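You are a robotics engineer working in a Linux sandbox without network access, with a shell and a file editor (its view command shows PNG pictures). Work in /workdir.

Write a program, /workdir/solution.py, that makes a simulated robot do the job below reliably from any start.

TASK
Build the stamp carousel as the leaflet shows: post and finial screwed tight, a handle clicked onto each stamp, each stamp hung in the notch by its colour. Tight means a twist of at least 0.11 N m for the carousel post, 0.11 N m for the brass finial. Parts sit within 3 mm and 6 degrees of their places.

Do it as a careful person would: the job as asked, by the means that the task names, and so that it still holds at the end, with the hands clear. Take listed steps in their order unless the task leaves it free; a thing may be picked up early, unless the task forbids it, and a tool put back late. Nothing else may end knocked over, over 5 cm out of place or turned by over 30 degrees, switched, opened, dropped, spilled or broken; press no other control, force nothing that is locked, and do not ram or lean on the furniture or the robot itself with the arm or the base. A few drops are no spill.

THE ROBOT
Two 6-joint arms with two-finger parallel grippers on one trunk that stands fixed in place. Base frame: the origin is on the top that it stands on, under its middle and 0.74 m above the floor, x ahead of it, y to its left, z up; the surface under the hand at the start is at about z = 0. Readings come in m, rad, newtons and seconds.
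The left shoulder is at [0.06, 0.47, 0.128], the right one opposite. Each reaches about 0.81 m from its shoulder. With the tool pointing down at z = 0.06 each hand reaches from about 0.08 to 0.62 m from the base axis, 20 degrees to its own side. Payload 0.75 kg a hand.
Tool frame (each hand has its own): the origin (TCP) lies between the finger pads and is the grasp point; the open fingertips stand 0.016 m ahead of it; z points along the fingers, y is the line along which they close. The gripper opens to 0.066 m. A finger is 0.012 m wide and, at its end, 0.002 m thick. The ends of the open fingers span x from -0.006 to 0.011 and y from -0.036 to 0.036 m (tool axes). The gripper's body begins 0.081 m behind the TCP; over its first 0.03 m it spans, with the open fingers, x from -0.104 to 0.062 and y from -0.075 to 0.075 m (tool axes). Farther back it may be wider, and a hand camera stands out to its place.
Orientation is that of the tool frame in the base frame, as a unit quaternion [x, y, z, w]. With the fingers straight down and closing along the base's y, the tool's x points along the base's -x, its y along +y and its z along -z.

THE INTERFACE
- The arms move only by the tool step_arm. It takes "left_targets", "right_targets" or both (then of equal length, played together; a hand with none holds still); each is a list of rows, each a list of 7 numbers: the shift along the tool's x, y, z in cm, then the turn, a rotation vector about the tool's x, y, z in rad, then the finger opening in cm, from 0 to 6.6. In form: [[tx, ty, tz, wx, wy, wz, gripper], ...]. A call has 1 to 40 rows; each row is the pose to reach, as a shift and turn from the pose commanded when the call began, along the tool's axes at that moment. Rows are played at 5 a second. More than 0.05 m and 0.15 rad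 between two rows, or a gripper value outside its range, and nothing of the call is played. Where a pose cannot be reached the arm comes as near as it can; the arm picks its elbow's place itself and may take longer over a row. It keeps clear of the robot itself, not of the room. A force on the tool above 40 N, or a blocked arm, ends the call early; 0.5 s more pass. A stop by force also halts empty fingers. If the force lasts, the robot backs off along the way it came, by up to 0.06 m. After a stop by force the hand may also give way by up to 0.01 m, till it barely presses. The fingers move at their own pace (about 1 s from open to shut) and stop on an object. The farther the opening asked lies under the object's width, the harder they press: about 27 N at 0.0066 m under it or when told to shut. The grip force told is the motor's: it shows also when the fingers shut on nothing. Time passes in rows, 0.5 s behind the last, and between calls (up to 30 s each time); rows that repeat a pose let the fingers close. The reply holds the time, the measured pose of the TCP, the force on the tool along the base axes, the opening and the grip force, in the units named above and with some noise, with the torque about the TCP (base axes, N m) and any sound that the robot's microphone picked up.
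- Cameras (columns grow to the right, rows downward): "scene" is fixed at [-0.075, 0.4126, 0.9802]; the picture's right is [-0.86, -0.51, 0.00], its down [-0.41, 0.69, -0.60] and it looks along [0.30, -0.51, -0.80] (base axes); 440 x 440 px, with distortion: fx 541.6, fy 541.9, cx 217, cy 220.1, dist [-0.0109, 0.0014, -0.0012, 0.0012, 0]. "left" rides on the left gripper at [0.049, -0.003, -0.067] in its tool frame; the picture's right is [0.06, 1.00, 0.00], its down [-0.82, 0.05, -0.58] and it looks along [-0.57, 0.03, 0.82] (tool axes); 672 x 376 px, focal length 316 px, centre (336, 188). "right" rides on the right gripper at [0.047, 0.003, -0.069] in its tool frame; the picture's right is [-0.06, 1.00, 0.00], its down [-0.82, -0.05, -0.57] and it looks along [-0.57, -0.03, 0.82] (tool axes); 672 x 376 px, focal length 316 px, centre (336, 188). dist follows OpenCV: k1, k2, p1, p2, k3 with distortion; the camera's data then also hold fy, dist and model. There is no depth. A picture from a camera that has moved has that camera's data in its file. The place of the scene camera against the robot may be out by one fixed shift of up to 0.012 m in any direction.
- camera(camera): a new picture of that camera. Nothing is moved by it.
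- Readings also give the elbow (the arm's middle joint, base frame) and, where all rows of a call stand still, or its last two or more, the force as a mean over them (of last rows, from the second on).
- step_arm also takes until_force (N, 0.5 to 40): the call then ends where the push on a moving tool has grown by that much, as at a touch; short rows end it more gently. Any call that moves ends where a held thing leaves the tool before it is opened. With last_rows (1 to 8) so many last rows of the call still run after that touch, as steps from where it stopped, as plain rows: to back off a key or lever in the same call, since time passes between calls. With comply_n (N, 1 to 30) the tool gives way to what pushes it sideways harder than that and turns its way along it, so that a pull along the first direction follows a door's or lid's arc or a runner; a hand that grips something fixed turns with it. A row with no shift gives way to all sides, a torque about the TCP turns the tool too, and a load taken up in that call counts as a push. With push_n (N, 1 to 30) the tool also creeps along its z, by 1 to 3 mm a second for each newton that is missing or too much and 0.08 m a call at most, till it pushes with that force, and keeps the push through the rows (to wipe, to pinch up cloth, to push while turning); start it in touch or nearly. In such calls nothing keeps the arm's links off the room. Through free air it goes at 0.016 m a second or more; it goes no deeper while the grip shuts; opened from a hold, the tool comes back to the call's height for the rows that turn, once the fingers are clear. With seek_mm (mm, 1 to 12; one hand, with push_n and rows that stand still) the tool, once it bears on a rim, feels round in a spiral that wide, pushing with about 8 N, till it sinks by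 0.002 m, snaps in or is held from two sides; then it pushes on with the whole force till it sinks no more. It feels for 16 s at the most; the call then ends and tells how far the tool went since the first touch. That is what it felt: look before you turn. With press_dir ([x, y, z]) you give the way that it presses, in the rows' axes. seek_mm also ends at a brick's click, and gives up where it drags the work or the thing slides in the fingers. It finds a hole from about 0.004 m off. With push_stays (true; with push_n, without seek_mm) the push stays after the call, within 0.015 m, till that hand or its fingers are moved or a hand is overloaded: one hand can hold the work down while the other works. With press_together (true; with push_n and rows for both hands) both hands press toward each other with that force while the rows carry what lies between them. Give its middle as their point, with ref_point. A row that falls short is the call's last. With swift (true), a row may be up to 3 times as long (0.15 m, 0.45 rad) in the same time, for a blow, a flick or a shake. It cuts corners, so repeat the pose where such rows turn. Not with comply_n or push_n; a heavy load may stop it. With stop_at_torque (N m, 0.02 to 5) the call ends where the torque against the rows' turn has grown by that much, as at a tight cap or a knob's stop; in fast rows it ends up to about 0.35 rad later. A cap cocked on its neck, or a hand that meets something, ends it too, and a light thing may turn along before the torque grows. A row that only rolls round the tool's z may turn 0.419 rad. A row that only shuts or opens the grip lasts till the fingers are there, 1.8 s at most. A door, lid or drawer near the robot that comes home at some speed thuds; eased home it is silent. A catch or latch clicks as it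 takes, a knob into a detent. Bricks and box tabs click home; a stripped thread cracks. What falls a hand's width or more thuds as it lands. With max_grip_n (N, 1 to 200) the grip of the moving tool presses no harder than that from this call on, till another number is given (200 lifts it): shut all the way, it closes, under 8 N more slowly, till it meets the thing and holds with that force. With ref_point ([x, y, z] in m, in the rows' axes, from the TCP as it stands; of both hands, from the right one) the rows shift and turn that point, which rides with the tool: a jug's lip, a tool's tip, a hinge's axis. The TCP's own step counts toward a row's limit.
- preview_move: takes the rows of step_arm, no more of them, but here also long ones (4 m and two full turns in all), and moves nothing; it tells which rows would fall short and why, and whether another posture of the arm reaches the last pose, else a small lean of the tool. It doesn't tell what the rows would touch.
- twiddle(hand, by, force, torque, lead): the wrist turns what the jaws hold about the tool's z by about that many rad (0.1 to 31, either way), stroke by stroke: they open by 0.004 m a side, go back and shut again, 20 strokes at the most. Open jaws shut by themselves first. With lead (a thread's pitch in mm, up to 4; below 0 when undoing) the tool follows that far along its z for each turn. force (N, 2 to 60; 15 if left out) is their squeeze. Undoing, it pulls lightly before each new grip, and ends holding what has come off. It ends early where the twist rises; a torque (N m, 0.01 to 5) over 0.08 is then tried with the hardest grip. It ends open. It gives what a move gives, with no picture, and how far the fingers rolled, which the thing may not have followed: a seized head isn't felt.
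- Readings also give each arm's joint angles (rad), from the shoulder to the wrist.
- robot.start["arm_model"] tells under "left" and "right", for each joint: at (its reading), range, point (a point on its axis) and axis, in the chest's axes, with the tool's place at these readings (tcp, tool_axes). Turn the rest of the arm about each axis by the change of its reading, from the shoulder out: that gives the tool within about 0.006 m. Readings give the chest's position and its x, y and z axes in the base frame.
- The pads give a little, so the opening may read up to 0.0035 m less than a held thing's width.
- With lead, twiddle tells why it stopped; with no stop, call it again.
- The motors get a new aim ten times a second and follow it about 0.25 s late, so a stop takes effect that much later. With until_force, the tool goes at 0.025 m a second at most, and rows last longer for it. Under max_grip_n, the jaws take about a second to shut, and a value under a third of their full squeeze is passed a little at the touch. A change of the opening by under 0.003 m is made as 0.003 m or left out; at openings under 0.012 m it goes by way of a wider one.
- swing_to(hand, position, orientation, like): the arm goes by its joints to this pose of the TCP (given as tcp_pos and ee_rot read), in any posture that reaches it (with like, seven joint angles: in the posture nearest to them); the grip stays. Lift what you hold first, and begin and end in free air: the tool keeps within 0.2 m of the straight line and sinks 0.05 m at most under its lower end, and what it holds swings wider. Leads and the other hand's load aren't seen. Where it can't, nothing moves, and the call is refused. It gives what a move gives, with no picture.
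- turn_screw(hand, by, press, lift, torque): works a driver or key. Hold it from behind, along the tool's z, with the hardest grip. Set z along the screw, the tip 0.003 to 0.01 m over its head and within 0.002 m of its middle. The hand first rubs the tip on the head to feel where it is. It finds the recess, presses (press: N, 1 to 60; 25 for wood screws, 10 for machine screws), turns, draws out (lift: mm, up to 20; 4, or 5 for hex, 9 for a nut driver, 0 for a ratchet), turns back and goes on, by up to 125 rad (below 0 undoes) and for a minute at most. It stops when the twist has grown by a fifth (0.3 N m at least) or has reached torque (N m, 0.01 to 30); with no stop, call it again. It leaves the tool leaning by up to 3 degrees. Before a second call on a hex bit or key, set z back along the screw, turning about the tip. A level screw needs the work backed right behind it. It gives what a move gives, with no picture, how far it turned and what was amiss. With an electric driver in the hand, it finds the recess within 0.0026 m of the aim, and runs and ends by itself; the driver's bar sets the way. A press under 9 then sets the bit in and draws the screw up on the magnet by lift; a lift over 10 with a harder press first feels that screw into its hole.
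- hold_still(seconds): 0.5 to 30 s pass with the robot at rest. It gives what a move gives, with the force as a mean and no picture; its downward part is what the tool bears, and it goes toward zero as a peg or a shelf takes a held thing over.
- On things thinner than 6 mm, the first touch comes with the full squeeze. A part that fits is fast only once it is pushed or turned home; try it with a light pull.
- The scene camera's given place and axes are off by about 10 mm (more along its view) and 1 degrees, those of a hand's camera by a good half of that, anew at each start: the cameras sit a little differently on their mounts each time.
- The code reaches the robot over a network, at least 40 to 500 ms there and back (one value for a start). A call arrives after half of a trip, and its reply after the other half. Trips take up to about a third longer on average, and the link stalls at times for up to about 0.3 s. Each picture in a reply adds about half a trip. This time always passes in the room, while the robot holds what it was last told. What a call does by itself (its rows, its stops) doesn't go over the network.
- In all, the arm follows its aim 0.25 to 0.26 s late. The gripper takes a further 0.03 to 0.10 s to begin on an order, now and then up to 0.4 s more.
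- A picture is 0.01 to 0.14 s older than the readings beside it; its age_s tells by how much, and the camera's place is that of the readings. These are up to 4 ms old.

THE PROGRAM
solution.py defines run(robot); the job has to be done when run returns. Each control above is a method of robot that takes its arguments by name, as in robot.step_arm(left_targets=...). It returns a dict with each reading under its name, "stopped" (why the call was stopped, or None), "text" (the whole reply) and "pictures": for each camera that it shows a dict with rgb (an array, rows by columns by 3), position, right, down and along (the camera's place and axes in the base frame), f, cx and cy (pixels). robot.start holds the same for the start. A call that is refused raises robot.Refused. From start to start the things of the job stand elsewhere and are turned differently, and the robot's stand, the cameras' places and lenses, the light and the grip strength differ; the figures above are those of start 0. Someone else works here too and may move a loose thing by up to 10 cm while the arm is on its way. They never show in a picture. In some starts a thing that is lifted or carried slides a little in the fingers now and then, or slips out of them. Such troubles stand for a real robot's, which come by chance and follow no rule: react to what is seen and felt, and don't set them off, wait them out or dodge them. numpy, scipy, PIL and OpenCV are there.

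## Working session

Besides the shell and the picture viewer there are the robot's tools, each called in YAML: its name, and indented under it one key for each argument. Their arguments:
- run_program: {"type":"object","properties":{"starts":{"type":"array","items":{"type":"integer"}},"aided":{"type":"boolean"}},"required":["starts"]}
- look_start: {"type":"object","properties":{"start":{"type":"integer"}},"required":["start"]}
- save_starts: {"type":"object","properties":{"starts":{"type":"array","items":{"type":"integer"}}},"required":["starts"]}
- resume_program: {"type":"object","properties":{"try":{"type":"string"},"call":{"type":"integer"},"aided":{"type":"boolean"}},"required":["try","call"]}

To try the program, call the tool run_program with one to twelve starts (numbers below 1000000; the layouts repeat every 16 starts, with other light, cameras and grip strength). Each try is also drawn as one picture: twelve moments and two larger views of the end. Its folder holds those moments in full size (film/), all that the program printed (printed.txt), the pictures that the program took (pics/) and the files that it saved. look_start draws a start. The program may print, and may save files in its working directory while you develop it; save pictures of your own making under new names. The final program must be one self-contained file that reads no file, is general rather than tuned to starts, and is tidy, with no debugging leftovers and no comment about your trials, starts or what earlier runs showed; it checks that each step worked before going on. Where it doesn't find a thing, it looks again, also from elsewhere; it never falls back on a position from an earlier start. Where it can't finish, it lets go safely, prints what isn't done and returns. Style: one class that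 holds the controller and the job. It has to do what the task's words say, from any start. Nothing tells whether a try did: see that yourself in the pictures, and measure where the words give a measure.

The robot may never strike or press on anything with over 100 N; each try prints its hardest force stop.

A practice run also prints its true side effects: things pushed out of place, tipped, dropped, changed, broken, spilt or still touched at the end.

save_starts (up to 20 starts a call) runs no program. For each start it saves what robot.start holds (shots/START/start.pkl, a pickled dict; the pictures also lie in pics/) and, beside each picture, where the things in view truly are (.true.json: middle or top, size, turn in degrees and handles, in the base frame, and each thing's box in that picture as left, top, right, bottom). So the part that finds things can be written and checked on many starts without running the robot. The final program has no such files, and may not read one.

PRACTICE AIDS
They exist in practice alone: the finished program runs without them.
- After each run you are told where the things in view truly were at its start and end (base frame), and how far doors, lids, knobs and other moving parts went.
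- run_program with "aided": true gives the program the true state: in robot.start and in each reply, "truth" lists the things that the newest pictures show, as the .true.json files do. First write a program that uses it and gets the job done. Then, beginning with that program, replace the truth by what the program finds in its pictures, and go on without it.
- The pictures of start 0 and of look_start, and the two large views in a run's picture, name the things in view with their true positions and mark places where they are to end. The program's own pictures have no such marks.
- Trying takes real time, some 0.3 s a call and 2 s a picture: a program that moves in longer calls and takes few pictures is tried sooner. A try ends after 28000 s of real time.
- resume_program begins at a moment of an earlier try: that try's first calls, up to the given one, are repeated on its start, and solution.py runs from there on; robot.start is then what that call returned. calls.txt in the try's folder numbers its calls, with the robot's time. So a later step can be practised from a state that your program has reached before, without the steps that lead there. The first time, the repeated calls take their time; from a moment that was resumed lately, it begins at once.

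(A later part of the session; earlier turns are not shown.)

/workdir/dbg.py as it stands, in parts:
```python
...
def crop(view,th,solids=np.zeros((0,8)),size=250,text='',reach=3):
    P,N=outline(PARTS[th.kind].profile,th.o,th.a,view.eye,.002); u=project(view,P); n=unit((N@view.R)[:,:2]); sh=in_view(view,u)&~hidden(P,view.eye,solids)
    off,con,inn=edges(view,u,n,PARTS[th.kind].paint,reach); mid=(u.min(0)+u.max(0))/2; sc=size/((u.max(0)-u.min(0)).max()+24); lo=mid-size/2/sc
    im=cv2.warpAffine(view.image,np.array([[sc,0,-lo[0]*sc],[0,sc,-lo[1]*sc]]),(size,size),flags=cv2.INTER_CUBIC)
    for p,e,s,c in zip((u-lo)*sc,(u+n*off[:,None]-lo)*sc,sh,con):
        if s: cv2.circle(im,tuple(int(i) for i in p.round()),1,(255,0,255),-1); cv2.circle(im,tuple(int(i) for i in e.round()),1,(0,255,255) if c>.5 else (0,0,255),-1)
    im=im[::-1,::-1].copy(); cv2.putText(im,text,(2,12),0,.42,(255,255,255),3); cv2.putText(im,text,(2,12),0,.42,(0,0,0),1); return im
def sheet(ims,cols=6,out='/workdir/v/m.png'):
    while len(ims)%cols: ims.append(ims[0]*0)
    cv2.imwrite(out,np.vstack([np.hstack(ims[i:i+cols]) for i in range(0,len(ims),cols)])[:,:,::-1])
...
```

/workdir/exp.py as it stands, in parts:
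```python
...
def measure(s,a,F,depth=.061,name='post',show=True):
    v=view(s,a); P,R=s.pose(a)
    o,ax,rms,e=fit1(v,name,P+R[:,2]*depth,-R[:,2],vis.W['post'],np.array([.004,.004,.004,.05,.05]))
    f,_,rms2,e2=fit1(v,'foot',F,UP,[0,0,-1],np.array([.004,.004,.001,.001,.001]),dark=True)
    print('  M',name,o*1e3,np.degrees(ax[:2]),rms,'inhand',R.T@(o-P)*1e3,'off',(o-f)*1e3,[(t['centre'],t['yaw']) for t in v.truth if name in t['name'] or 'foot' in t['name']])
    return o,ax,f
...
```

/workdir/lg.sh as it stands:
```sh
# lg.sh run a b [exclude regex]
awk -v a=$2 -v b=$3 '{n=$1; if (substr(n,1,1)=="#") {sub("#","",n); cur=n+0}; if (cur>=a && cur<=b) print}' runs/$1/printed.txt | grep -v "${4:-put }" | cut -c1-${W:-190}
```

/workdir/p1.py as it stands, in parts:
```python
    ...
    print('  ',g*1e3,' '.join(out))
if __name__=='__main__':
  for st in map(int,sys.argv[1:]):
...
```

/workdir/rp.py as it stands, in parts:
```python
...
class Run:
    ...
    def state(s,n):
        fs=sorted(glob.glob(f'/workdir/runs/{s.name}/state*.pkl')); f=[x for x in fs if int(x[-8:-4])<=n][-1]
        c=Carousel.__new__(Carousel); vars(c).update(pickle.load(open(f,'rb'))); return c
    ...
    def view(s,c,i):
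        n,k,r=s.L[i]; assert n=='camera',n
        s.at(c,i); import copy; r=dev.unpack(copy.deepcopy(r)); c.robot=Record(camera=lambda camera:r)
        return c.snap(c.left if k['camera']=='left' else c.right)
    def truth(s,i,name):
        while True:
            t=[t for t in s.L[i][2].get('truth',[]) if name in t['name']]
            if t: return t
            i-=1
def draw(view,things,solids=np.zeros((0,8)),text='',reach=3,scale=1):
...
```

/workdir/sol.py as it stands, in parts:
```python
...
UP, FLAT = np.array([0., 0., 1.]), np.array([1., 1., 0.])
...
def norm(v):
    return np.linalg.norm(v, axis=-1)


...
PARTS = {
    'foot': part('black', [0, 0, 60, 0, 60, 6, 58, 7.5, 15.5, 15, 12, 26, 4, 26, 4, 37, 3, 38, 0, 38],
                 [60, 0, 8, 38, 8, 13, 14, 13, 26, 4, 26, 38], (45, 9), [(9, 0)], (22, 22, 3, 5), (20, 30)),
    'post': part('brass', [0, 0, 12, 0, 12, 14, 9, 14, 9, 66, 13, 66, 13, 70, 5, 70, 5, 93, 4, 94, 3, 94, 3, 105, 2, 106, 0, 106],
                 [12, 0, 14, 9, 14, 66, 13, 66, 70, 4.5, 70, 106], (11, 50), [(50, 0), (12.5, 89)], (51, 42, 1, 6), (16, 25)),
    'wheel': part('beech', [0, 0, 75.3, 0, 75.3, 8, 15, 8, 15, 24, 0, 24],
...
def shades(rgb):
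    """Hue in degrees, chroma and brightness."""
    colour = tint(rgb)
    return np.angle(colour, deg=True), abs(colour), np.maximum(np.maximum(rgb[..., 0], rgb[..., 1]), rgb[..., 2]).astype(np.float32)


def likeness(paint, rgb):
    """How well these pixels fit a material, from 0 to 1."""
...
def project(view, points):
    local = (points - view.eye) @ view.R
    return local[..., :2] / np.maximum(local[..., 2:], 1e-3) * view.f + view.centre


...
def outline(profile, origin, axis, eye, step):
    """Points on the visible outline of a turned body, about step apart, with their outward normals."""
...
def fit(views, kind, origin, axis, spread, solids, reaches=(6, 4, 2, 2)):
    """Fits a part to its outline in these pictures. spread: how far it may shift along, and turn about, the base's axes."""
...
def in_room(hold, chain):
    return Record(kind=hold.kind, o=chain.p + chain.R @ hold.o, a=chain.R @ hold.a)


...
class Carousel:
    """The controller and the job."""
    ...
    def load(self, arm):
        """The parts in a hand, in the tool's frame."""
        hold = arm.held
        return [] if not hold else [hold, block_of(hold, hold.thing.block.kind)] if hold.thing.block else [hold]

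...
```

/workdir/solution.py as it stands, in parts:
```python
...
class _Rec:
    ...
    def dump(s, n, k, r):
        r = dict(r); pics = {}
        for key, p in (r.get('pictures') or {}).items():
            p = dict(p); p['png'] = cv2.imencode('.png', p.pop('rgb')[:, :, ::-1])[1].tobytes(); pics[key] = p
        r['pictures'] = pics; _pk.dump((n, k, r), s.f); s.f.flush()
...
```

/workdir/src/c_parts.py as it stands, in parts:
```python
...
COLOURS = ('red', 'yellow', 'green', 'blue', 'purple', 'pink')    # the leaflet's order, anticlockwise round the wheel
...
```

```bash
cd /workdir; ls -la --time-style=full-iso runs/026_start4 | awk '{print $7,$9}' | sort | sed -n '1,4p;$p'; ls -la --time-style=full-iso runs/025_start0 | awk '{print $7,$9}' | sort | tail -1; bash lg.sh 026_start0 624 642; echo; bash lg.sh 026_start2 483 560 "put \|settle\|press" | head -70
```

```text
 
00:00:00.000000000 calls.txt
00:00:00.000000000 film.png
15:27:16.712259794 solution.py
16:12:42.294238701 .
15:27:17.866139125 ..
        #624 t762 spot  yellow[ 430. -230.   -0.] -> yellow[ 430.  -230.2   -0.4]s0.98/1.0
    #624 t762 relocate [handle[ 445.3    1.6   20.9]a[-79.7  60.3   4.8],handle[ 510.7 -151.8   10.8]a[-95.8 -28.5   4.1],handle[ 369.5   25.6   11.2]a[-30.9 -95.    3.6],handle[ 447.5 -115.
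      #624 t762 pick L handle[ 445.3    1.6   20.9]a[-79.7  60.3   4.8] lean-59 skew0 price0.0 c1.1 open40
        #627 t775 spot  handle[ 445.4    1.6   21. ]a[-79.7  60.3   4.5] -> handle[ 445.8    1.9   21.3]a[-80.4  59.4   2.5]s0.98/1.0
        #628 t777 settle L [ 405.2   31.9   62.4]  1.5 2 -> [-0.1  0.1  1.4]
        #630 t779 settle L [ 405.2   31.9   29.2]  1.5 2 12.0 -> [-0.3  2.  -2.7]
        #631 t780 forget handle[ 445.4    1.6   21. ]a[-79.7  60.3   4.5]
      #632 t782 set_down L True
        #634 t788 measure_hold  -> handle[204.3 -21.2  22.5] in hand [ 5.1 -0.2  8.5] w23.5
        #636 t790 settle L [209.6 -19.3  55. ]  1.5 2 12.0 -> [-0.8  0.5 -0.5]
        #638 t792 lower L 50.0 -> 2.1
          #639 t793 press L 0 -> [208.6 -19.   52.2] F[0.2, 0.8, -1.6]
        #641 t796 release L 40.0 -> handle[203.9 -19.3   0.1]
          #642 t796 forget handle[203.9 -19.3   0. ]
Trying again: the handle is not where it was
#642 t796 add_stamp green[ 168.7 -310.2   -0.2]
  #642 t796 make_stamp green[ 168.7 -310.2   -0.2]
    #642 t796 relocate [handle[ 510.8 -151.8   10.8]a[-95.8 -28.5   4.1],handle[ 369.6   25.6   11.2]a[-30.9 -95.    3.5],handle[ 447.6 -115.5   10.4]a[-99.7  -3.4   6.3],handle[ 535.    51.
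      #642 t796 pick R handle[ 510.8 -151.8   10.8]a[-95.8 -28.5   4.1] lean52 skew0 price0.0 c2.3 open40

  #484 t668 hang handle[ 254.2 -131.4   19.8]
    #484 t668 pick R handle[ 254.2 -131.4   19.8] lean0 skew0.0 price0.0 c0.0 open40
      #486 t670 spot  handle[ 254.5 -131.1   19.8] -> handle[ 254.9 -130.2   19.6]s1.00/1.0
      #489 t673 forget handle[ 254.5 -131.1   19.8]
      #491 t675 measure_hold  -> handle[ 251.6 -133.6   44.1]a[  5.    4.6  99.8] in hand [ 3.1  0.1  8.6] w23.6
    #493 t682 measure_hold  -> handle[ 322.9 -205.2   74.5] in hand [ 2.9  0.2  8.7] w23.6
      #493 t682 forget wheel[ 420.8 -228.6   96. ]
Trying again: the wheel is not where it was
#493 t682 add_stamp green[ 191.6 -114.2   -0.2]
  #501 t697 make_stamp green[ 191.6 -114.2   -0.2]
    #501 t697 pick R handle[ 320.1 -205.2   19.8] lean0 skew0.0 price0.0 c0.1 open40
        #503 t704 forget handle[ 320.1 -205.2   19.8]
Trying again: the handle is not where it was
#503 t704 recover 
Trying again: the handle has slipped out of the hand
#504 t706 recover 
#506 t708 add_stamp green[ 191.6 -114.2   -0.2]
  #506 t708 make_stamp green[ 191.6 -114.2   -0.2]
    #506 t708 pick R handle[ 319.7 -205.    19.7] lean0 skew0.0 price0.0 c0.0 open40
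      #508 t709 spot  handle[ 319.6 -204.9   19.7] -> handle[ 319.4 -204.8   19.3]s0.98/1.0
      #512 t714 forget handle[ 319.6 -204.9   19.7]
    #513 t715 insert green[ 191.6 -114.2   -0.2]
      #515 t717 measure_hold  -> handle[ 189.3 -115.1   43.9]a[  6.5   1.3  99.8] in hand [ 4.   0.   9.2] w23.4
        #515 t717 forget green[ 191.6 -114.2   -0.2]
Trying again: the green is not where it was
#515 t717 add_stamp blue[203.3 -24.   -0.1]
  #515 t717 make_stamp blue[203.3 -24.   -0.1]
    #515 t717 relocate [handle[ 426.3 -111.7    9.4]a[ 76.6  63.8   7.7],handle[ 186.7 -178.    17.7]a[-60.2  79.1  10.9],handle[307.2 -61.5   9.5]a[ 98.8  13.4   7.2]]
      #515 t717 pick R handle[ 186.7 -178.    17.7]a[-60.2  79.1  10.9] lean52 skew0 price0.0 c0.9 open40
          #517 t727 forget handle[ 186.7 -178.    17.7]a[-60.2  79.1  10.9]
        #517 t727 spot  handle[ 288.8 -157.3   -3.8]a[-73.8  31.3  59.8] -> handle[ 288.1 -156.9   -4.1]a[-74.   29.9  60.2]s0.99/0.6
Trying again: the handle has been moved
#517 t727 recover 
Trying again: the handle has slipped out of the hand
#518 t729 recover 
#520 t731 add_stamp blue[203.3 -24.   -0.1]
  #520 t731 make_stamp blue[203.3 -24.   -0.1]
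    #520 t731 relocate [handle[ 426.3 -111.7    9.3]a[ 76.6  63.8   7.7],handle[ 178.4 -174.7   10.1]a[-61.7  78.5   5.4],handle[ 288.8 -157.3   -3.8]a[-73.8  31.3  59.8],handle[307.2 -61.6 
      #520 t731 pick R handle[ 288.8 -157.3   -3.8]a[-73.8  31.3  59.8] lean45 skew0 price0.0 c0.1 open40
          #522 t735 forget handle[ 288.8 -157.3   -3.8]a[-73.8  31.3  59.8]
Trying again: the handle is not where it was
#522 t735 add_stamp purple[ 185.2   81.8    0. ]
  #522 t735 make_stamp purple[ 185.2   81.8    0. ]
    #522 t735 relocate [handle[ 426.3 -111.7    9.3]a[ 76.6  63.8   7.7],handle[ 178.4 -174.7   10.1]a[-61.7  78.5   5.4],handle[307.2 -61.6   9.5]a[ 98.8  13.4   7.2]]
      #522 t735 pick R handle[307.2 -61.6   9.5]a[ 98.8  13.4   7.2] lean-66 skew0 price1.2 c3.2 open40
        #524 t739 spot  handle[307.2 -61.6   9.6]a[ 98.9  13.3   6.8] -> handle[307.2 -62.1  11.2]a[ 99.   14.1   2.8]s0.94/0.8
        #528 t744 forget handle[307.2 -61.6   9.6]a[ 98.9  13.3   6.8]
      #529 t745 set_down R True
        #531 t751 measure_hold  -> handle[295.8 -81.2  21. ] in hand [ 3.4 -0.9 17.7] w23.4
        #534 t754 lower R 51.1 -> 2.7
        #537 t757 release R 40.0 -> handle[296.4 -78.7   0.8]
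        #538 t757 spot  handle[297.5 -82.7   0.2] -> handle[296.7 -81.5   0.5]s0.86/0.5
    #538 t757 pick R handle[297.5 -82.7   0.2] lean0 skew0.0 price0.0 c0.0 open40
      #540 t760 spot  handle[296.9 -81.6   0.2] -> handle[296.7 -81.2   0.2]s0.98/1.0
      #543 t764 forget handle[296.9 -81.6   0.2]
    #544 t766 insert purple[ 185.2   81.7    0. ]
      #546 t768 measure_hold  -> handle[ 181.9   83.8   47. ] in hand [  2.6   0.   10.5] w23.2
      #546 t768 spot  purple[ 185.2   81.7    0. ] -> purple[ 186.3   78.8    0.1]s0.92/0.7
      #548 t770 measure_hold  -> handle[ 188.    76.3   36.2]a[-3.6  5.8 99.8] in hand [ 3.   0.   9.8] w23.2
      #548 t770 spot  purple[ 185.2   81.7    0. ] -> purple[186.   79.2  -0.2]s0.78/0.8
      #550 t770 measure_hold  -> handle[ 187.4   78.3   32.1] in hand [ 3.   0.1  9.8] w23.2
      #550 t770 spot  purple[ 185.2   81.7    0. ] -> purple[185.3  80.4  -0.2]s0.83/0.7
      #552 t772 measure_hold  -> handle[ 184.    81.6   29.9]a[ 3.9 -5.7 99.8] in hand [  2.6   0.1  10.5] w23.2
      #552 t772 spot  purple[ 185.2   81.7    0. ] -> purple[185.5  80.1  -0. ]s0.84/0.7
      #554 t773 measure_hold  -> handle[ 184.5   79.1   31.1] in hand [  2.7   0.   10.2] w23.2
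      #554 t773 spot  purple[ 185.2   81.7    0. ] -> purple[ 185.8   79.4    0.1]s0.73/0.7
      #558 t777 lower R 73.1 -> 9.2
      #559 t777 measure_hold  -> handle[ 187.4   80.1   29.5]a[-3.5  3.2 99.9] in hand [ 2.8 -0.   9.8] w23.2
```

```bash
cd /workdir; python3 - <<'E'
from rp import *
R=Run('026_start0'); c=R.state(608)
ims=[draw(R.view(c,i),[],text=str(i)) for i in (627,634,642)]
for i in (627,634,642): print(i,[(t['centre'],t['tilt']) for t in R.truth(i,'handle')])
R=Run('026_start2'); c=R.state(483)
idx=[i for i in range(495,560) if R.L[i][0]=='camera']; print(idx)
ims+=[draw(R.view(c,i),[],text=str(i)) for i in idx[:9]]
sheet([cv2.resize(i,None,fx=.66,fy=.66,interpolation=cv2.INTER_AREA) for i in ims],3)
E
```

```text
627 [([0.418, 0.019, 0.022], 86), ([0.356, 0.0, 0.012], 87), ([0.415, -0.116, 0.011], 86), ([0.544, 0.075, 0.011], 86), ([0.373, -0.128, 0.014], 97), ([0.48, -0.158, 0.011], 86)]
634 [([0.199, -0.021, 0.051], 3), ([0.356, 0.0, 0.012], 87), ([0.415, -0.116, 0.011], 86), ([0.544, 0.075, 0.011], 86), ([0.373, -0.128, 0.014], 97), ([0.48, -0.158, 0.011], 86)]
642 [([0.198, -0.02, 0.028], 0), ([0.356, 0.0, 0.012], 87), ([0.415, -0.116, 0.011], 86), ([0.544, 0.075, 0.011], 86), ([0.373, -0.128, 0.014], 97), ([0.48, -0.158, 0.011], 86)]
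[495, 497, 499, 501, 503, 508, 515, 517, 522, 524, 531, 538, 540, 546, 548, 550, 552, 554, 559]
```

View /workdir/v/m.png

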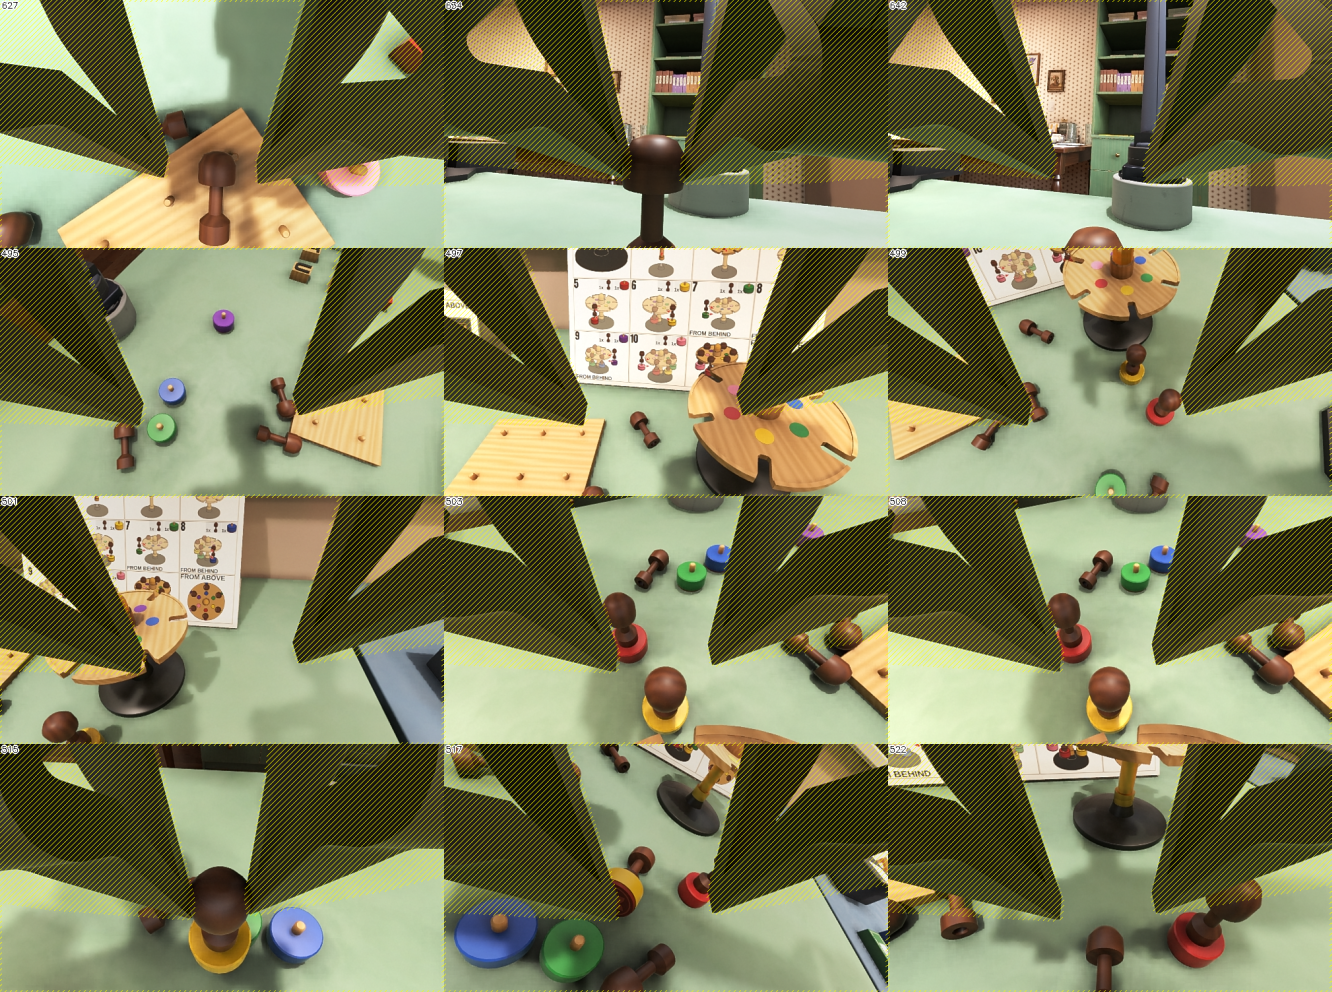

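```bash
cd /workdir; export OMP_NUM_THREADS=1 OPENBLAS_NUM_THREADS=1; cat > cs.py <<'E'
import sys,types,pickle,glob
from rp import *
sys.modules.setdefault('old',sol)
def cases(pattern='026*'):
    for f in sorted(glob.glob(f'/tmp/cases_{pattern}.pkl')):
        for d in pickle.load(open(f,'rb')):
            d['run']=f[11:-4]; yield d
def view_of(d):
    v=Record(**d['view']); v.image=cv2.imdecode(v.png,1); v.free=cv2.imdecode(v.freepng,0); return v
def holder(d):
    c=Carousel.__new__(Carousel); v=view_of(d)
    h=Record(**vars(d['last'])); h.first=Record(**vars(d['first'])); h.thing=Record(block=d['block'] and Record(kind=d['block'])); v.arm=Record(held=h,name=v.hand); return c,v
def truth_near(d,name,p):
    T=[t for t in d['truth'] if name in t['name']]
    return min(T,key=lambda t:norm(np.subtract(t['centre'],p))) if T else None
E
python3 - <<'E'
from cs import *
import sol
d=[d for d in cases('026_start0') if d['n']==668 and d['what']=='hold'][0]; c,v=holder(d); h=in_room(v.arm.held.first,v.chain); print(h)
frame=np.kron(np.eye(2),v.chain.R); narrow=frame*np.square([.002, .001, .001, .015, .04, .01])@frame.T
ims=[crop(v,h,size=440,reach=12)]
for reaches in ((12,),(12,7),(12,7,4),(12,7,4,2,2),(5,3,2)):
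    r=fit([v],'handle',h.o,h.a,narrow,np.zeros((0,8)),reaches); print(reaches,r.o*1e3,r.a*100,r.score); ims.append(crop(v,r,size=440,reach=7))
sheet(ims,3)
P,N=outline(PARTS['handle'].profile,h.o,h.a,v.eye,.002); u=project(v,P); i=u[:,1].argmin(); col=int(u[i,0])
px=v.image[int(u[i,1])-6:int(u[i,1])+22,col]; print(np.c_[px,np.array(shades(px)).T,likeness('walnut',px)])
E
```

```text
namespace(kind='handle', o=array([ 0.2, -0.3,  0. ]), a=array([0., 0., 1.]))
(12,) [ 170.1 -307.1   42.9] [-2.1 -5.6 99.8] 0.5766031610234144
(12, 7) [ 170.1 -307.3   42.8] [-2.  -5.2 99.8] 0.6716337212238743
(12, 7, 4) [ 170.1 -307.4   43.2] [-2.3 -5.7 99.8] 0.6945478851443395
(12, 7, 4, 2, 2) [ 170.  -307.6   44. ] [-2.7 -6.6 99.7] 0.7570127850340729
(5, 3, 2) [ 168.6 -310.6   43.7] [  0.5   0.2 100. ] 0.8490166766489101
[[ 38.   98.   43.  126.6   0.8  98.    0. ]
 [ 36.   95.   41.  126.8   0.8  95.    0. ]
 [ 32.   90.   38.  128.5   0.9  90.    0. ]
 [ 35.   90.   38.  124.3   0.8  90.    0. ]
 [ 46.   87.   37.  106.3   0.7  87.    0. ]
 [ 74.   86.   39.   70.6   0.7  86.    0. ]
 [128.  111.   70.   46.8   0.5 128.    0. ]
 [105.   78.   46.   38.7   0.7 105.    0. ]
 [ 66.   42.   18.   38.6   1.   66.    0. ]
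 [ 62.   42.   23.   36.    0.7  62.    0. ]
 [ 62.   45.   27.   36.7   0.6  62.    0. ]
 [ 66.   48.   31.   34.5   0.6  66.    0.1]
 [ 69.   51.   33.   35.3   0.6  69.    0. ]
 [ 69.   51.   33.   35.3   0.6  69.    0. ]
 [ 69.   51.   32.   36.3   0.6  69.    0. ]
 [ 70.   50.   33.   32.8   0.6  70.    0.4]
 [ 74.   52.   35.   31.3   0.6  74.    0.6]
 [ 85.   58.   44.   24.2   0.5  85.    1. ]
 [ 86.   56.   43.   21.7   0.6  86.    1. ]
 [ 87.   57.   45.   20.3   0.5  87.    1. ]
 [ 83.   55.   41.   24.    0.6  83.    1. ]
 [ 81.   51.   38.   22.1   0.6  81.    1. ]
 [ 82.   53.   39.   23.7   0.6  82.    1. ]
 [ 83.   55.   41.   24.    0.6  83.    1. ]
 [ 83.   55.   40.   25.2   0.6  83.    1. ]
 [ 82.   53.   38.   24.9   0.6  82.    1. ]
 [ 81.   53.   39.   24.1   0.6  81.    1. ]
 [ 81.   52.   39.   22.4   0.6  81.    1. ]]
```

View /workdir/v/m.png

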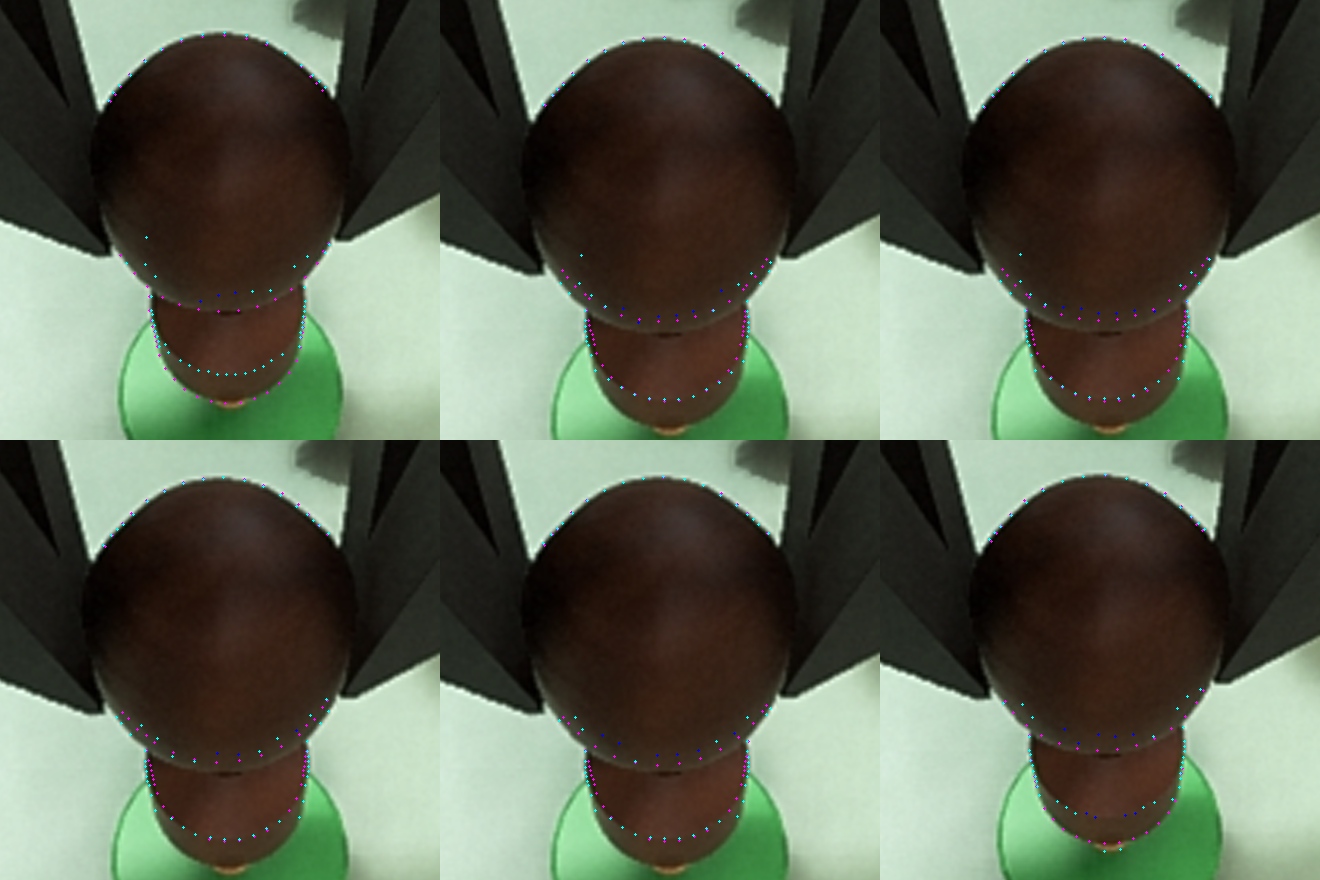

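```bash
cd /workdir; for s in 0 1 2 4; do echo == $s; grep "roll R" runs/026_start$s/printed.txt | awk '{printf "%s %s q%s tq%s z%s | ", $1,$5,$(NF>0?0:0)==""?"":"", "", ""}' >/dev/null; grep "roll R" runs/026_start$s/printed.txt | sed -E 's/ *(#[0-9]+) t[0-9]+ roll R ([-0-9.]+).*q5 ([-0-9.]+) tq ([-0-9.]+) .* ([0-9.]+) ?\] F\[.*, ([-0-9.]+)\].*/\1 q\3 tq\4 z\5 F\6/' | grep -v "q-2.7" | tr '\n' '|'; echo; done; python3 - <<'E'
from rp import *
for s in (0,1,2,4):
    R=Run(f'026_start{s}'); last=None; out=[]
    for i,(n,k,r) in enumerate(R.L[:450]):
        if n=='camera' and i>40:
            T={t['name'].split()[-1]:t for t in r['truth']}
            row=[(T[x]['yaw'],round(T[x]['centre'][2]*1e3)) if x in T else None for x in ('foot','post','wheel','finial')]
            key=row[0],row[1],row[3]
            if key!=last and row[1] and row[1][1]<86: out.append(f'{i}:'+' '.join(f'{a[0]:.0f}/{a[1]}' if a else '-' for a in row))
            last=key
    print(s,' | '.join(out[:40]))
E
tail -5 runs/026_start0/printed.txt | cut -c1-300
```

```text
== 0
#57 q2.74 tq-0.01 z87.6 F11.3|#65 q2.74 tq0.03 z85.7 F9.3|#73 q2.74 tq0.06 z85.3 F10.9|#82 q2.74 tq0.02 z84.5 F9.8|#90 q1.40 tq-0.07 z82. F-0.2|#91 q1.47 tq0.16 z82. F0.6|#92 q1.56 tq0.18 z81.9 F-0.4|#93 q1.66 tq0.17 z81.9 F0.1|#94 q1.75 tq0.24 z81.9 F0.3|#95 q1.86 tq0.21 z81.9 F0.2|#374 q2.74 tq0.03 z144. F7.6|#382 q2.74 tq0.05 z138.4 F10.7|#391 q2.74 tq0.04 z138.4 F9.8|#399 q2.74 tq0.06 z138.9 F14.3|#408 q2.75 tq-0.02 z137. F12.4|#418 q2.74 tq0.0 z138.5 F12.0|#426 q2.23 tq-0.07 z136.6 F2.4|#427 q2.29 tq0.13 z136.6 F0.6|#428 q2.39 tq0.14 z136.6 F1.1|#431 q0.81 tq-0.02 z137.1 F-0.1|#436 q0.85 tq0.16 z140.7 F10.2|#437 q0.95 tq0.23 z140.6 F9.8|#438 q1.03 tq0.35 z140. F9.1|
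== 1
#53 q2.75 tq-0.01 z89.8 F8.9|#61 q2.74 tq0.0 z84.9 F10.7|#70 q2.74 tq-0.01 z85.5 F8.8|#78 q2.74 tq-0.02 z85.3 F10.1|#88 q1.10 tq-0.16 z87.2 F1.6|#89 q1.17 tq0.12 z87.2 F-0.4|#90 q1.26 tq0.18 z87.2 F-0.6|#91 q1.36 tq0.21 z87.2 F1.7|#92 q1.45 tq0.31 z87.2 F0.3|#144 q2.75 tq0.01 z145.7 F10.7|#152 q2.74 tq0.05 z138.7 F7.4|#160 q2.74 tq-0.01 z136.9 F8.8|#168 q2.74 tq0.01 z138.3 F12.4|#177 q2.74 tq0.0 z137.3 F12.3|#186 q2.74 tq0.05 z137.9 F10.8|#195 q2.71 tq-0.12 z138.6 F1.1|#198 q0.80 tq0.03 z138.5 F-0.6|#204 q0.86 tq0.26 z139.8 F11.9|#205 q0.95 tq0.31 z139.5 F8.6|
== 2
#58 q2.74 tq0.01 z88.4 F10.2|#66 q2.74 tq0.06 z86.2 F5.8|#74 q2.74 tq0.04 z86.3 F9.5|#84 q2.74 tq0.05 z86.7 F12.8|#92 q1.33 tq-0.14 z85. F0.4|#93 q1.40 tq0.15 z84.9 F-0.8|#94 q1.49 tq0.23 z84.5 F0.6|#95 q1.60 tq0.14 z84.5 F-0.5|#96 q1.70 tq0.16 z84.5 F-1.0|#97 q1.80 tq0.15 z84.5 F-0.8|#98 q1.88 tq0.29 z83.9 F-0.1|#151 q2.74 tq0.03 z142.8 F11.6|#159 q2.74 tq0.06 z139. F9.0|#168 q2.74 tq0.05 z138.1 F10.1|#177 q2.74 tq0.03 z138. F7.3|#186 q2.74 tq0.04 z137.8 F8.6|#195 q2.74 tq0.04 z137.2 F8.5|#205 q2.40 tq-0.11 z136.2 F-1.3|#208 q0.81 tq0.01 z136.5 F-0.9|#214 q0.89 tq0.05 z140.9 F11.0|#215 q0.99 tq0.06 z140.3 F11.7|#216 q1.08 tq0.16 z139.8 F7.6|#217 q1.16 tq0.28 z139.8 F7.5|#218 q1.27 tq0.24 z139.3 F7.2|#219 q1.38 tq0.19 z138.7 F11.9|#220 q1.48 tq0.19 z137.9 F7.1|
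== 4
#53 q2.75 tq0.0 z88.9 F12.5|#63 q2.74 tq-0.03 z85.9 F8.7|#71 q2.75 tq0.05 z85. F8.7|#79 q2.75 tq-0.01 z84.4 F9.2|#88 q1.25 tq-0.15 z82.6 F-0.8|#89 q1.31 tq0.18 z82.6 F0.7|#90 q1.40 tq0.22 z82.6 F0.9|#91 q1.50 tq0.23 z82.6 F-1.3|#92 q1.61 tq0.2 z82.8 F-0.3|#147 q2.74 tq0.03 z147.6 F10.3|#155 q2.75 tq0.04 z139.2 F8.2|#163 q2.74 tq0.01 z139.2 F7.1|#173 q2.74 tq0.04 z139.2 F8.8|#182 q2.74 tq0.05 z136.8 F10.0|#192 q2.74 tq0.05 z139.2 F7.7|#200 q2.72 tq0.16 z136.9 F6.6|#203 q0.81 tq-0.03 z136.4 F0.9|#210 q0.88 tq0.21 z140.1 F11.9|#211 q0.97 tq0.25 z139.7 F11.8|
0 55:45/19 118/84 5/12 -102/14 | 61:42/19 -151/83 5/12 -102/14 | 69:42/19 -106/82 5/12 -102/14 | 77:42/19 -61/81 5/12 -102/14 | 86:42/19 -14/80 5/12 -102/14 | 99:34/19 108/79 5/12 -102/14 | 364:34/19 108/79 52/108 144/160 | 366:34/19 108/79 52/108 145/152 | 368:34/19 108/79 52/108 144/148 | 372:34/19 108/79 52/108 144/140 | 378:34/19 108/79 52/108 -136/139 | 386:34/19 108/79 52/108 -92/139 | 395:34/19 108/79 52/108 -44/138 | 403:34/19 108/79 52/108 7/137 | 412:34/19 108/79 52/108 43/136 | 422:34/19 108/79 52/108 80/135 | 432:34/19 120/79 64/108 157/134 | 442:34/19 108/79 52/108 144/134
1 51:-11/19 75/84 -170/12 -26/14 | 57:-11/19 160/83 -170/12 -26/14 | 65:-11/19 -155/82 -170/12 -26/14 | 74:-11/19 -110/81 -170/12 -26/14 | 82:-11/19 -64/80 -170/12 -26/14 | 96:-12/19 74/79 -170/12 -26/14 | 133:-12/19 74/79 -135/108 176/160 | 135:-12/19 74/79 -135/108 176/153 | 137:-12/19 74/79 -135/108 176/148 | 142:-12/19 74/79 -135/108 176/140 | 148:-12/19 74/79 -135/108 -98/139 | 156:-12/19 74/79 -135/108 -43/139 | 164:-12/19 74/79 -135/108 -5/138 | 172:-12/19 74/79 -135/108 37/137 | 181:-12/19 74/79 -135/108 83/136 | 190:-12/19 74/79 -135/108 136/135 | 199:-12/19 74/79 -135/108 176/134
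2 56:-19/19 28/84 172/12 75/14 | 62:-19/19 119/83 172/12 75/14 | 70:-17/19 166/82 172/12 75/14 | 78:-17/19 -147/81 172/12 75/14 | 88:-17/19 -101/80 172/12 75/14 | 102:-25/19 21/79 172/12 75/14 | 104:-25/19 21/79 172/12 - | 113:-25/19 21/79 -162/154 75/14 | 139:-25/19 21/79 -162/108 -66/161 | 141:-25/19 21/79 -162/108 -66/155 | 143:-25/19 21/79 -162/108 -66/151 | 145:-25/19 21/79 -162/108 -66/149 | 149:-25/19 21/79 -162/108 -66/140 | 155:-25/19 21/79 -162/108 19/139 | 163:-25/19 21/79 -162/108 57/139 | 172:-25/19 21/79 -162/108 98/138 | 181:-25/19 21/79 -162/108 144/137 | 190:-25/19 21/79 -162/108 -161/136 | 199:-25/19 21/79 -162/108 -124/135 | 209:-27/19 20/79 -163/108 -67/134 | 248:-27/19 20/79 -163/108 - | 256:-27/19 20/79 -163/108 -67/134 | 265:-27/19 20/79 -163/108 - | 306:-27/19 20/79 -163/108 -67/134 | 309:-27/19 20/79 -163/108 - | 320:-27/19 20/79 -163/108 -67/134 | 330:-27/19 20/79 -163/108 - | 341:-27/19 20/79 -163/108 -67/134 | 343:-27/19 20/79 -163/108 - | 356:-27/19 20/79 -163/108 -67/134 | 366:-27/19 20/79 -163/108 - | 377:-27/19 20/79 -163/108 -67/134 | 379:-27/19 20/79 -163/108 - | 390:-27/19 20/79 -163/108 -67/134 | 394:-27/19 20/79 -163/108 -
4 51:-129/19 92/84 97/12 149/14 | 57:-129/19 -178/83 97/12 149/14 | 67:-129/19 -133/82 97/12 149/14 | 75:-129/19 -88/81 97/12 149/14 | 83:-129/19 -44/80 97/12 149/14 | 96:-131/19 90/79 97/12 149/14 | 136:-131/19 90/79 148/108 -2/162 | 138:-131/19 90/79 148/108 -2/154 | 140:-131/19 90/79 148/108 -2/150 | 145:-131/19 90/79 148/108 -3/140 | 151:-131/19 90/79 148/108 87/139 | 159:-131/19 90/79 148/108 133/139 | 167:-131/19 90/79 148/108 -172/138 | 177:-131/19 90/79 147/108 -135/137 | 186:-131/19 90/79 147/108 -99/136 | 196:-131/19 90/79 147/108 -56/135 | 204:-131/19 90/79 147/108 9/134 | 215:-131/19 90/79 147/108 2/134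 | 369:-132/19 90/79 142/108 2/134
    #1154 t1514 release R 40.0 -> handle[ 386.  -303.4   19.5]
    #1154 t1514 put handle[ 386.  -303.4   19.7] [ 386.  -303.4   19.7] [    0.     0.  1000.] -> 
    #1155 t1514 spot  handle[ 385.5 -303.9   19.7] -> handle[ 385.5 -303.9   19.8]s0.98/1.0
Not done: the red stamp, the yellow stamp, the green stamp, the blue stamp, the purple stamp, the pink stamp
clock 1516.4 cpu 105 calls 1156
```

```bash
cd /workdir; export OMP_NUM_THREADS=1 OPENBLAS_NUM_THREADS=1; python3 - <<'E'
from cs import *
keep=[]; spots={}
for d in cases():
    if d['what']=='spot': spots[d['run'],d['n']]=d['result']
    elif d['first'].kind in('handle','post','finial') or d['first'].kind in COLOURS: keep.append(d)
# only the first cases of each hold, before the old fit could spoil `first`; later ones get the original first
out=[]; prev=None
for d in keep:
    if prev and prev['run']==d['run'] and d['n']-prev['n']<9 and prev['first'].kind==d['first'].kind: d['first0']=prev['first0']; d['k']=prev['k']+1
    else: d['first0']=d['first']; d['k']=0
    d['base']=spots.get((d['run'],d['n'])); prev=d
    if d['k']<8 or d['k']%4==0: out.append(d)
pickle.dump(out,open('/tmp/cases_holds.pkl','wb')); print(len(keep),len(out))
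E
cat > e1.py <<'E'
from cs import *
import time
D=list(cases('holds'))
def evaluate(measure,show=0,kinds=('handle',),D=D):
    rows=[]; t0=time.process_time()
    for d in D:
        if d['first'].kind not in kinds: continue
        d['first']=d['last']=d['first0']; c,v=holder(d); r=measure(c,v); H=PARTS[r.kind].profile[-1,1]; mid=r.o+r.a*H/2
        t=truth_near(d,r.kind,mid)
        if not t or norm(np.subtract(t['centre'],mid))>.03: continue
        e=np.degrees(np.arccos(r.a[2]))-t['tilt']; rel=np.full(3,np.nan)
        if d['base'] is not None and d['base'].kind!='wheel':
            b=d['base']; tb=truth_near(d,b.kind,b.o); rel=((mid-b.o-UP*PARTS[b.kind].solids[-1,2]/2)-np.subtract(t['centre'],tb['centre']))*1e3
        rows.append((e,*rel,d,r,v,t))
    A=np.array([r[:4] for r in rows]); xy=np.hypot(A[:,1],A[:,2]); ok=~np.isnan(xy)
    print(f'n{len(A)} tilt rms {A[:,0].std():.2f} >2.5: {(abs(A[:,0])>2.5).sum()}  xy med {np.median(xy[ok]):.2f} >1.5: {(xy[ok]>1.5).sum()}/{ok.sum()} z mean {np.nanmean(A[:,3]):.2f} sd {np.nanstd(A[:,3]):.2f} >2: {(abs(A[ok,3])>2).sum()} cpu {(time.process_time()-t0)/len(A):.3f}')
    if show:
        bad=sorted(rows,key=lambda r:-(abs(r[0])/2.5+np.nan_to_num(norm(np.array(r[1:4])))/2)); ims=[]; seen=[]
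        for r in bad:
            if len(ims)<show and not any(s[0]==r[4]['run'] and abs(s[1]-r[4]['n'])<12 for s in seen):
                seen.append((r[4]['run'],r[4]['n'])); ims.append(crop(r[6],r[5],size=300,text=f"{r[4]['run'][-1]}#{r[4]['n']} t{r[7]['tilt']} e{r[0]:.1f} {np.array(r[1:4])}"))
        sheet(ims,4)
    return rows
if __name__=='__main__':
    for k in (('handle',),('post',),('finial',)): evaluate(Carousel.measure_hold,12*(k==('handle',)),k)
E
python3 e1.py
```

```text
506 322
n273 tilt rms 9.50 >2.5: 121  xy med 1.05 >1.5: 40/150 z mean -2.51 sd 8.56 >2: 47 cpu 0.023
n20 tilt rms 0.60 >2.5: 0  xy med 0.44 >1.5: 0/16 z mean 0.51 sd 0.39 >2: 0 cpu 0.019
n17 tilt rms 0.56 >2.5: 0  xy med nan >1.5: 0/0 z mean nan sd nan >2: 0 cpu 0.012
numpy/_core/fromnumeric.py:3860: RuntimeWarning: Mean of empty slice.
  return _methods._mean(a, axis=axis, dtype=dtype,
numpy/_core/_methods.py:144: RuntimeWarning: invalid value encountered in scalar divide
  ret = ret.dtype.type(ret / rcount)
/workdir/e1.py:16: RuntimeWarning: Mean of empty slice
  print(f'n{len(A)} tilt rms {A[:,0].std():.2f} >2.5: {(abs(A[:,0])>2.5).sum()}  xy med {np.median(xy[ok]):.2f} >1.5: {(xy[ok]>1.5).sum()}/{ok.sum()} z mean {np.nanmean(A[:,3]):.2f} sd {np.nanstd(A[:,3]):.2f} >2: {(abs(A[ok,3])>2).sum()} cpu {(time.process_time()-t0)/len(A):.3f}')
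numpy/lib/_nanfunctions_impl.py:2015: RuntimeWarning: Degrees of freedom <= 0 for slice.
  var = nanvar(a, axis=axis, dtype=dtype, out=out, ddof=ddof,
```

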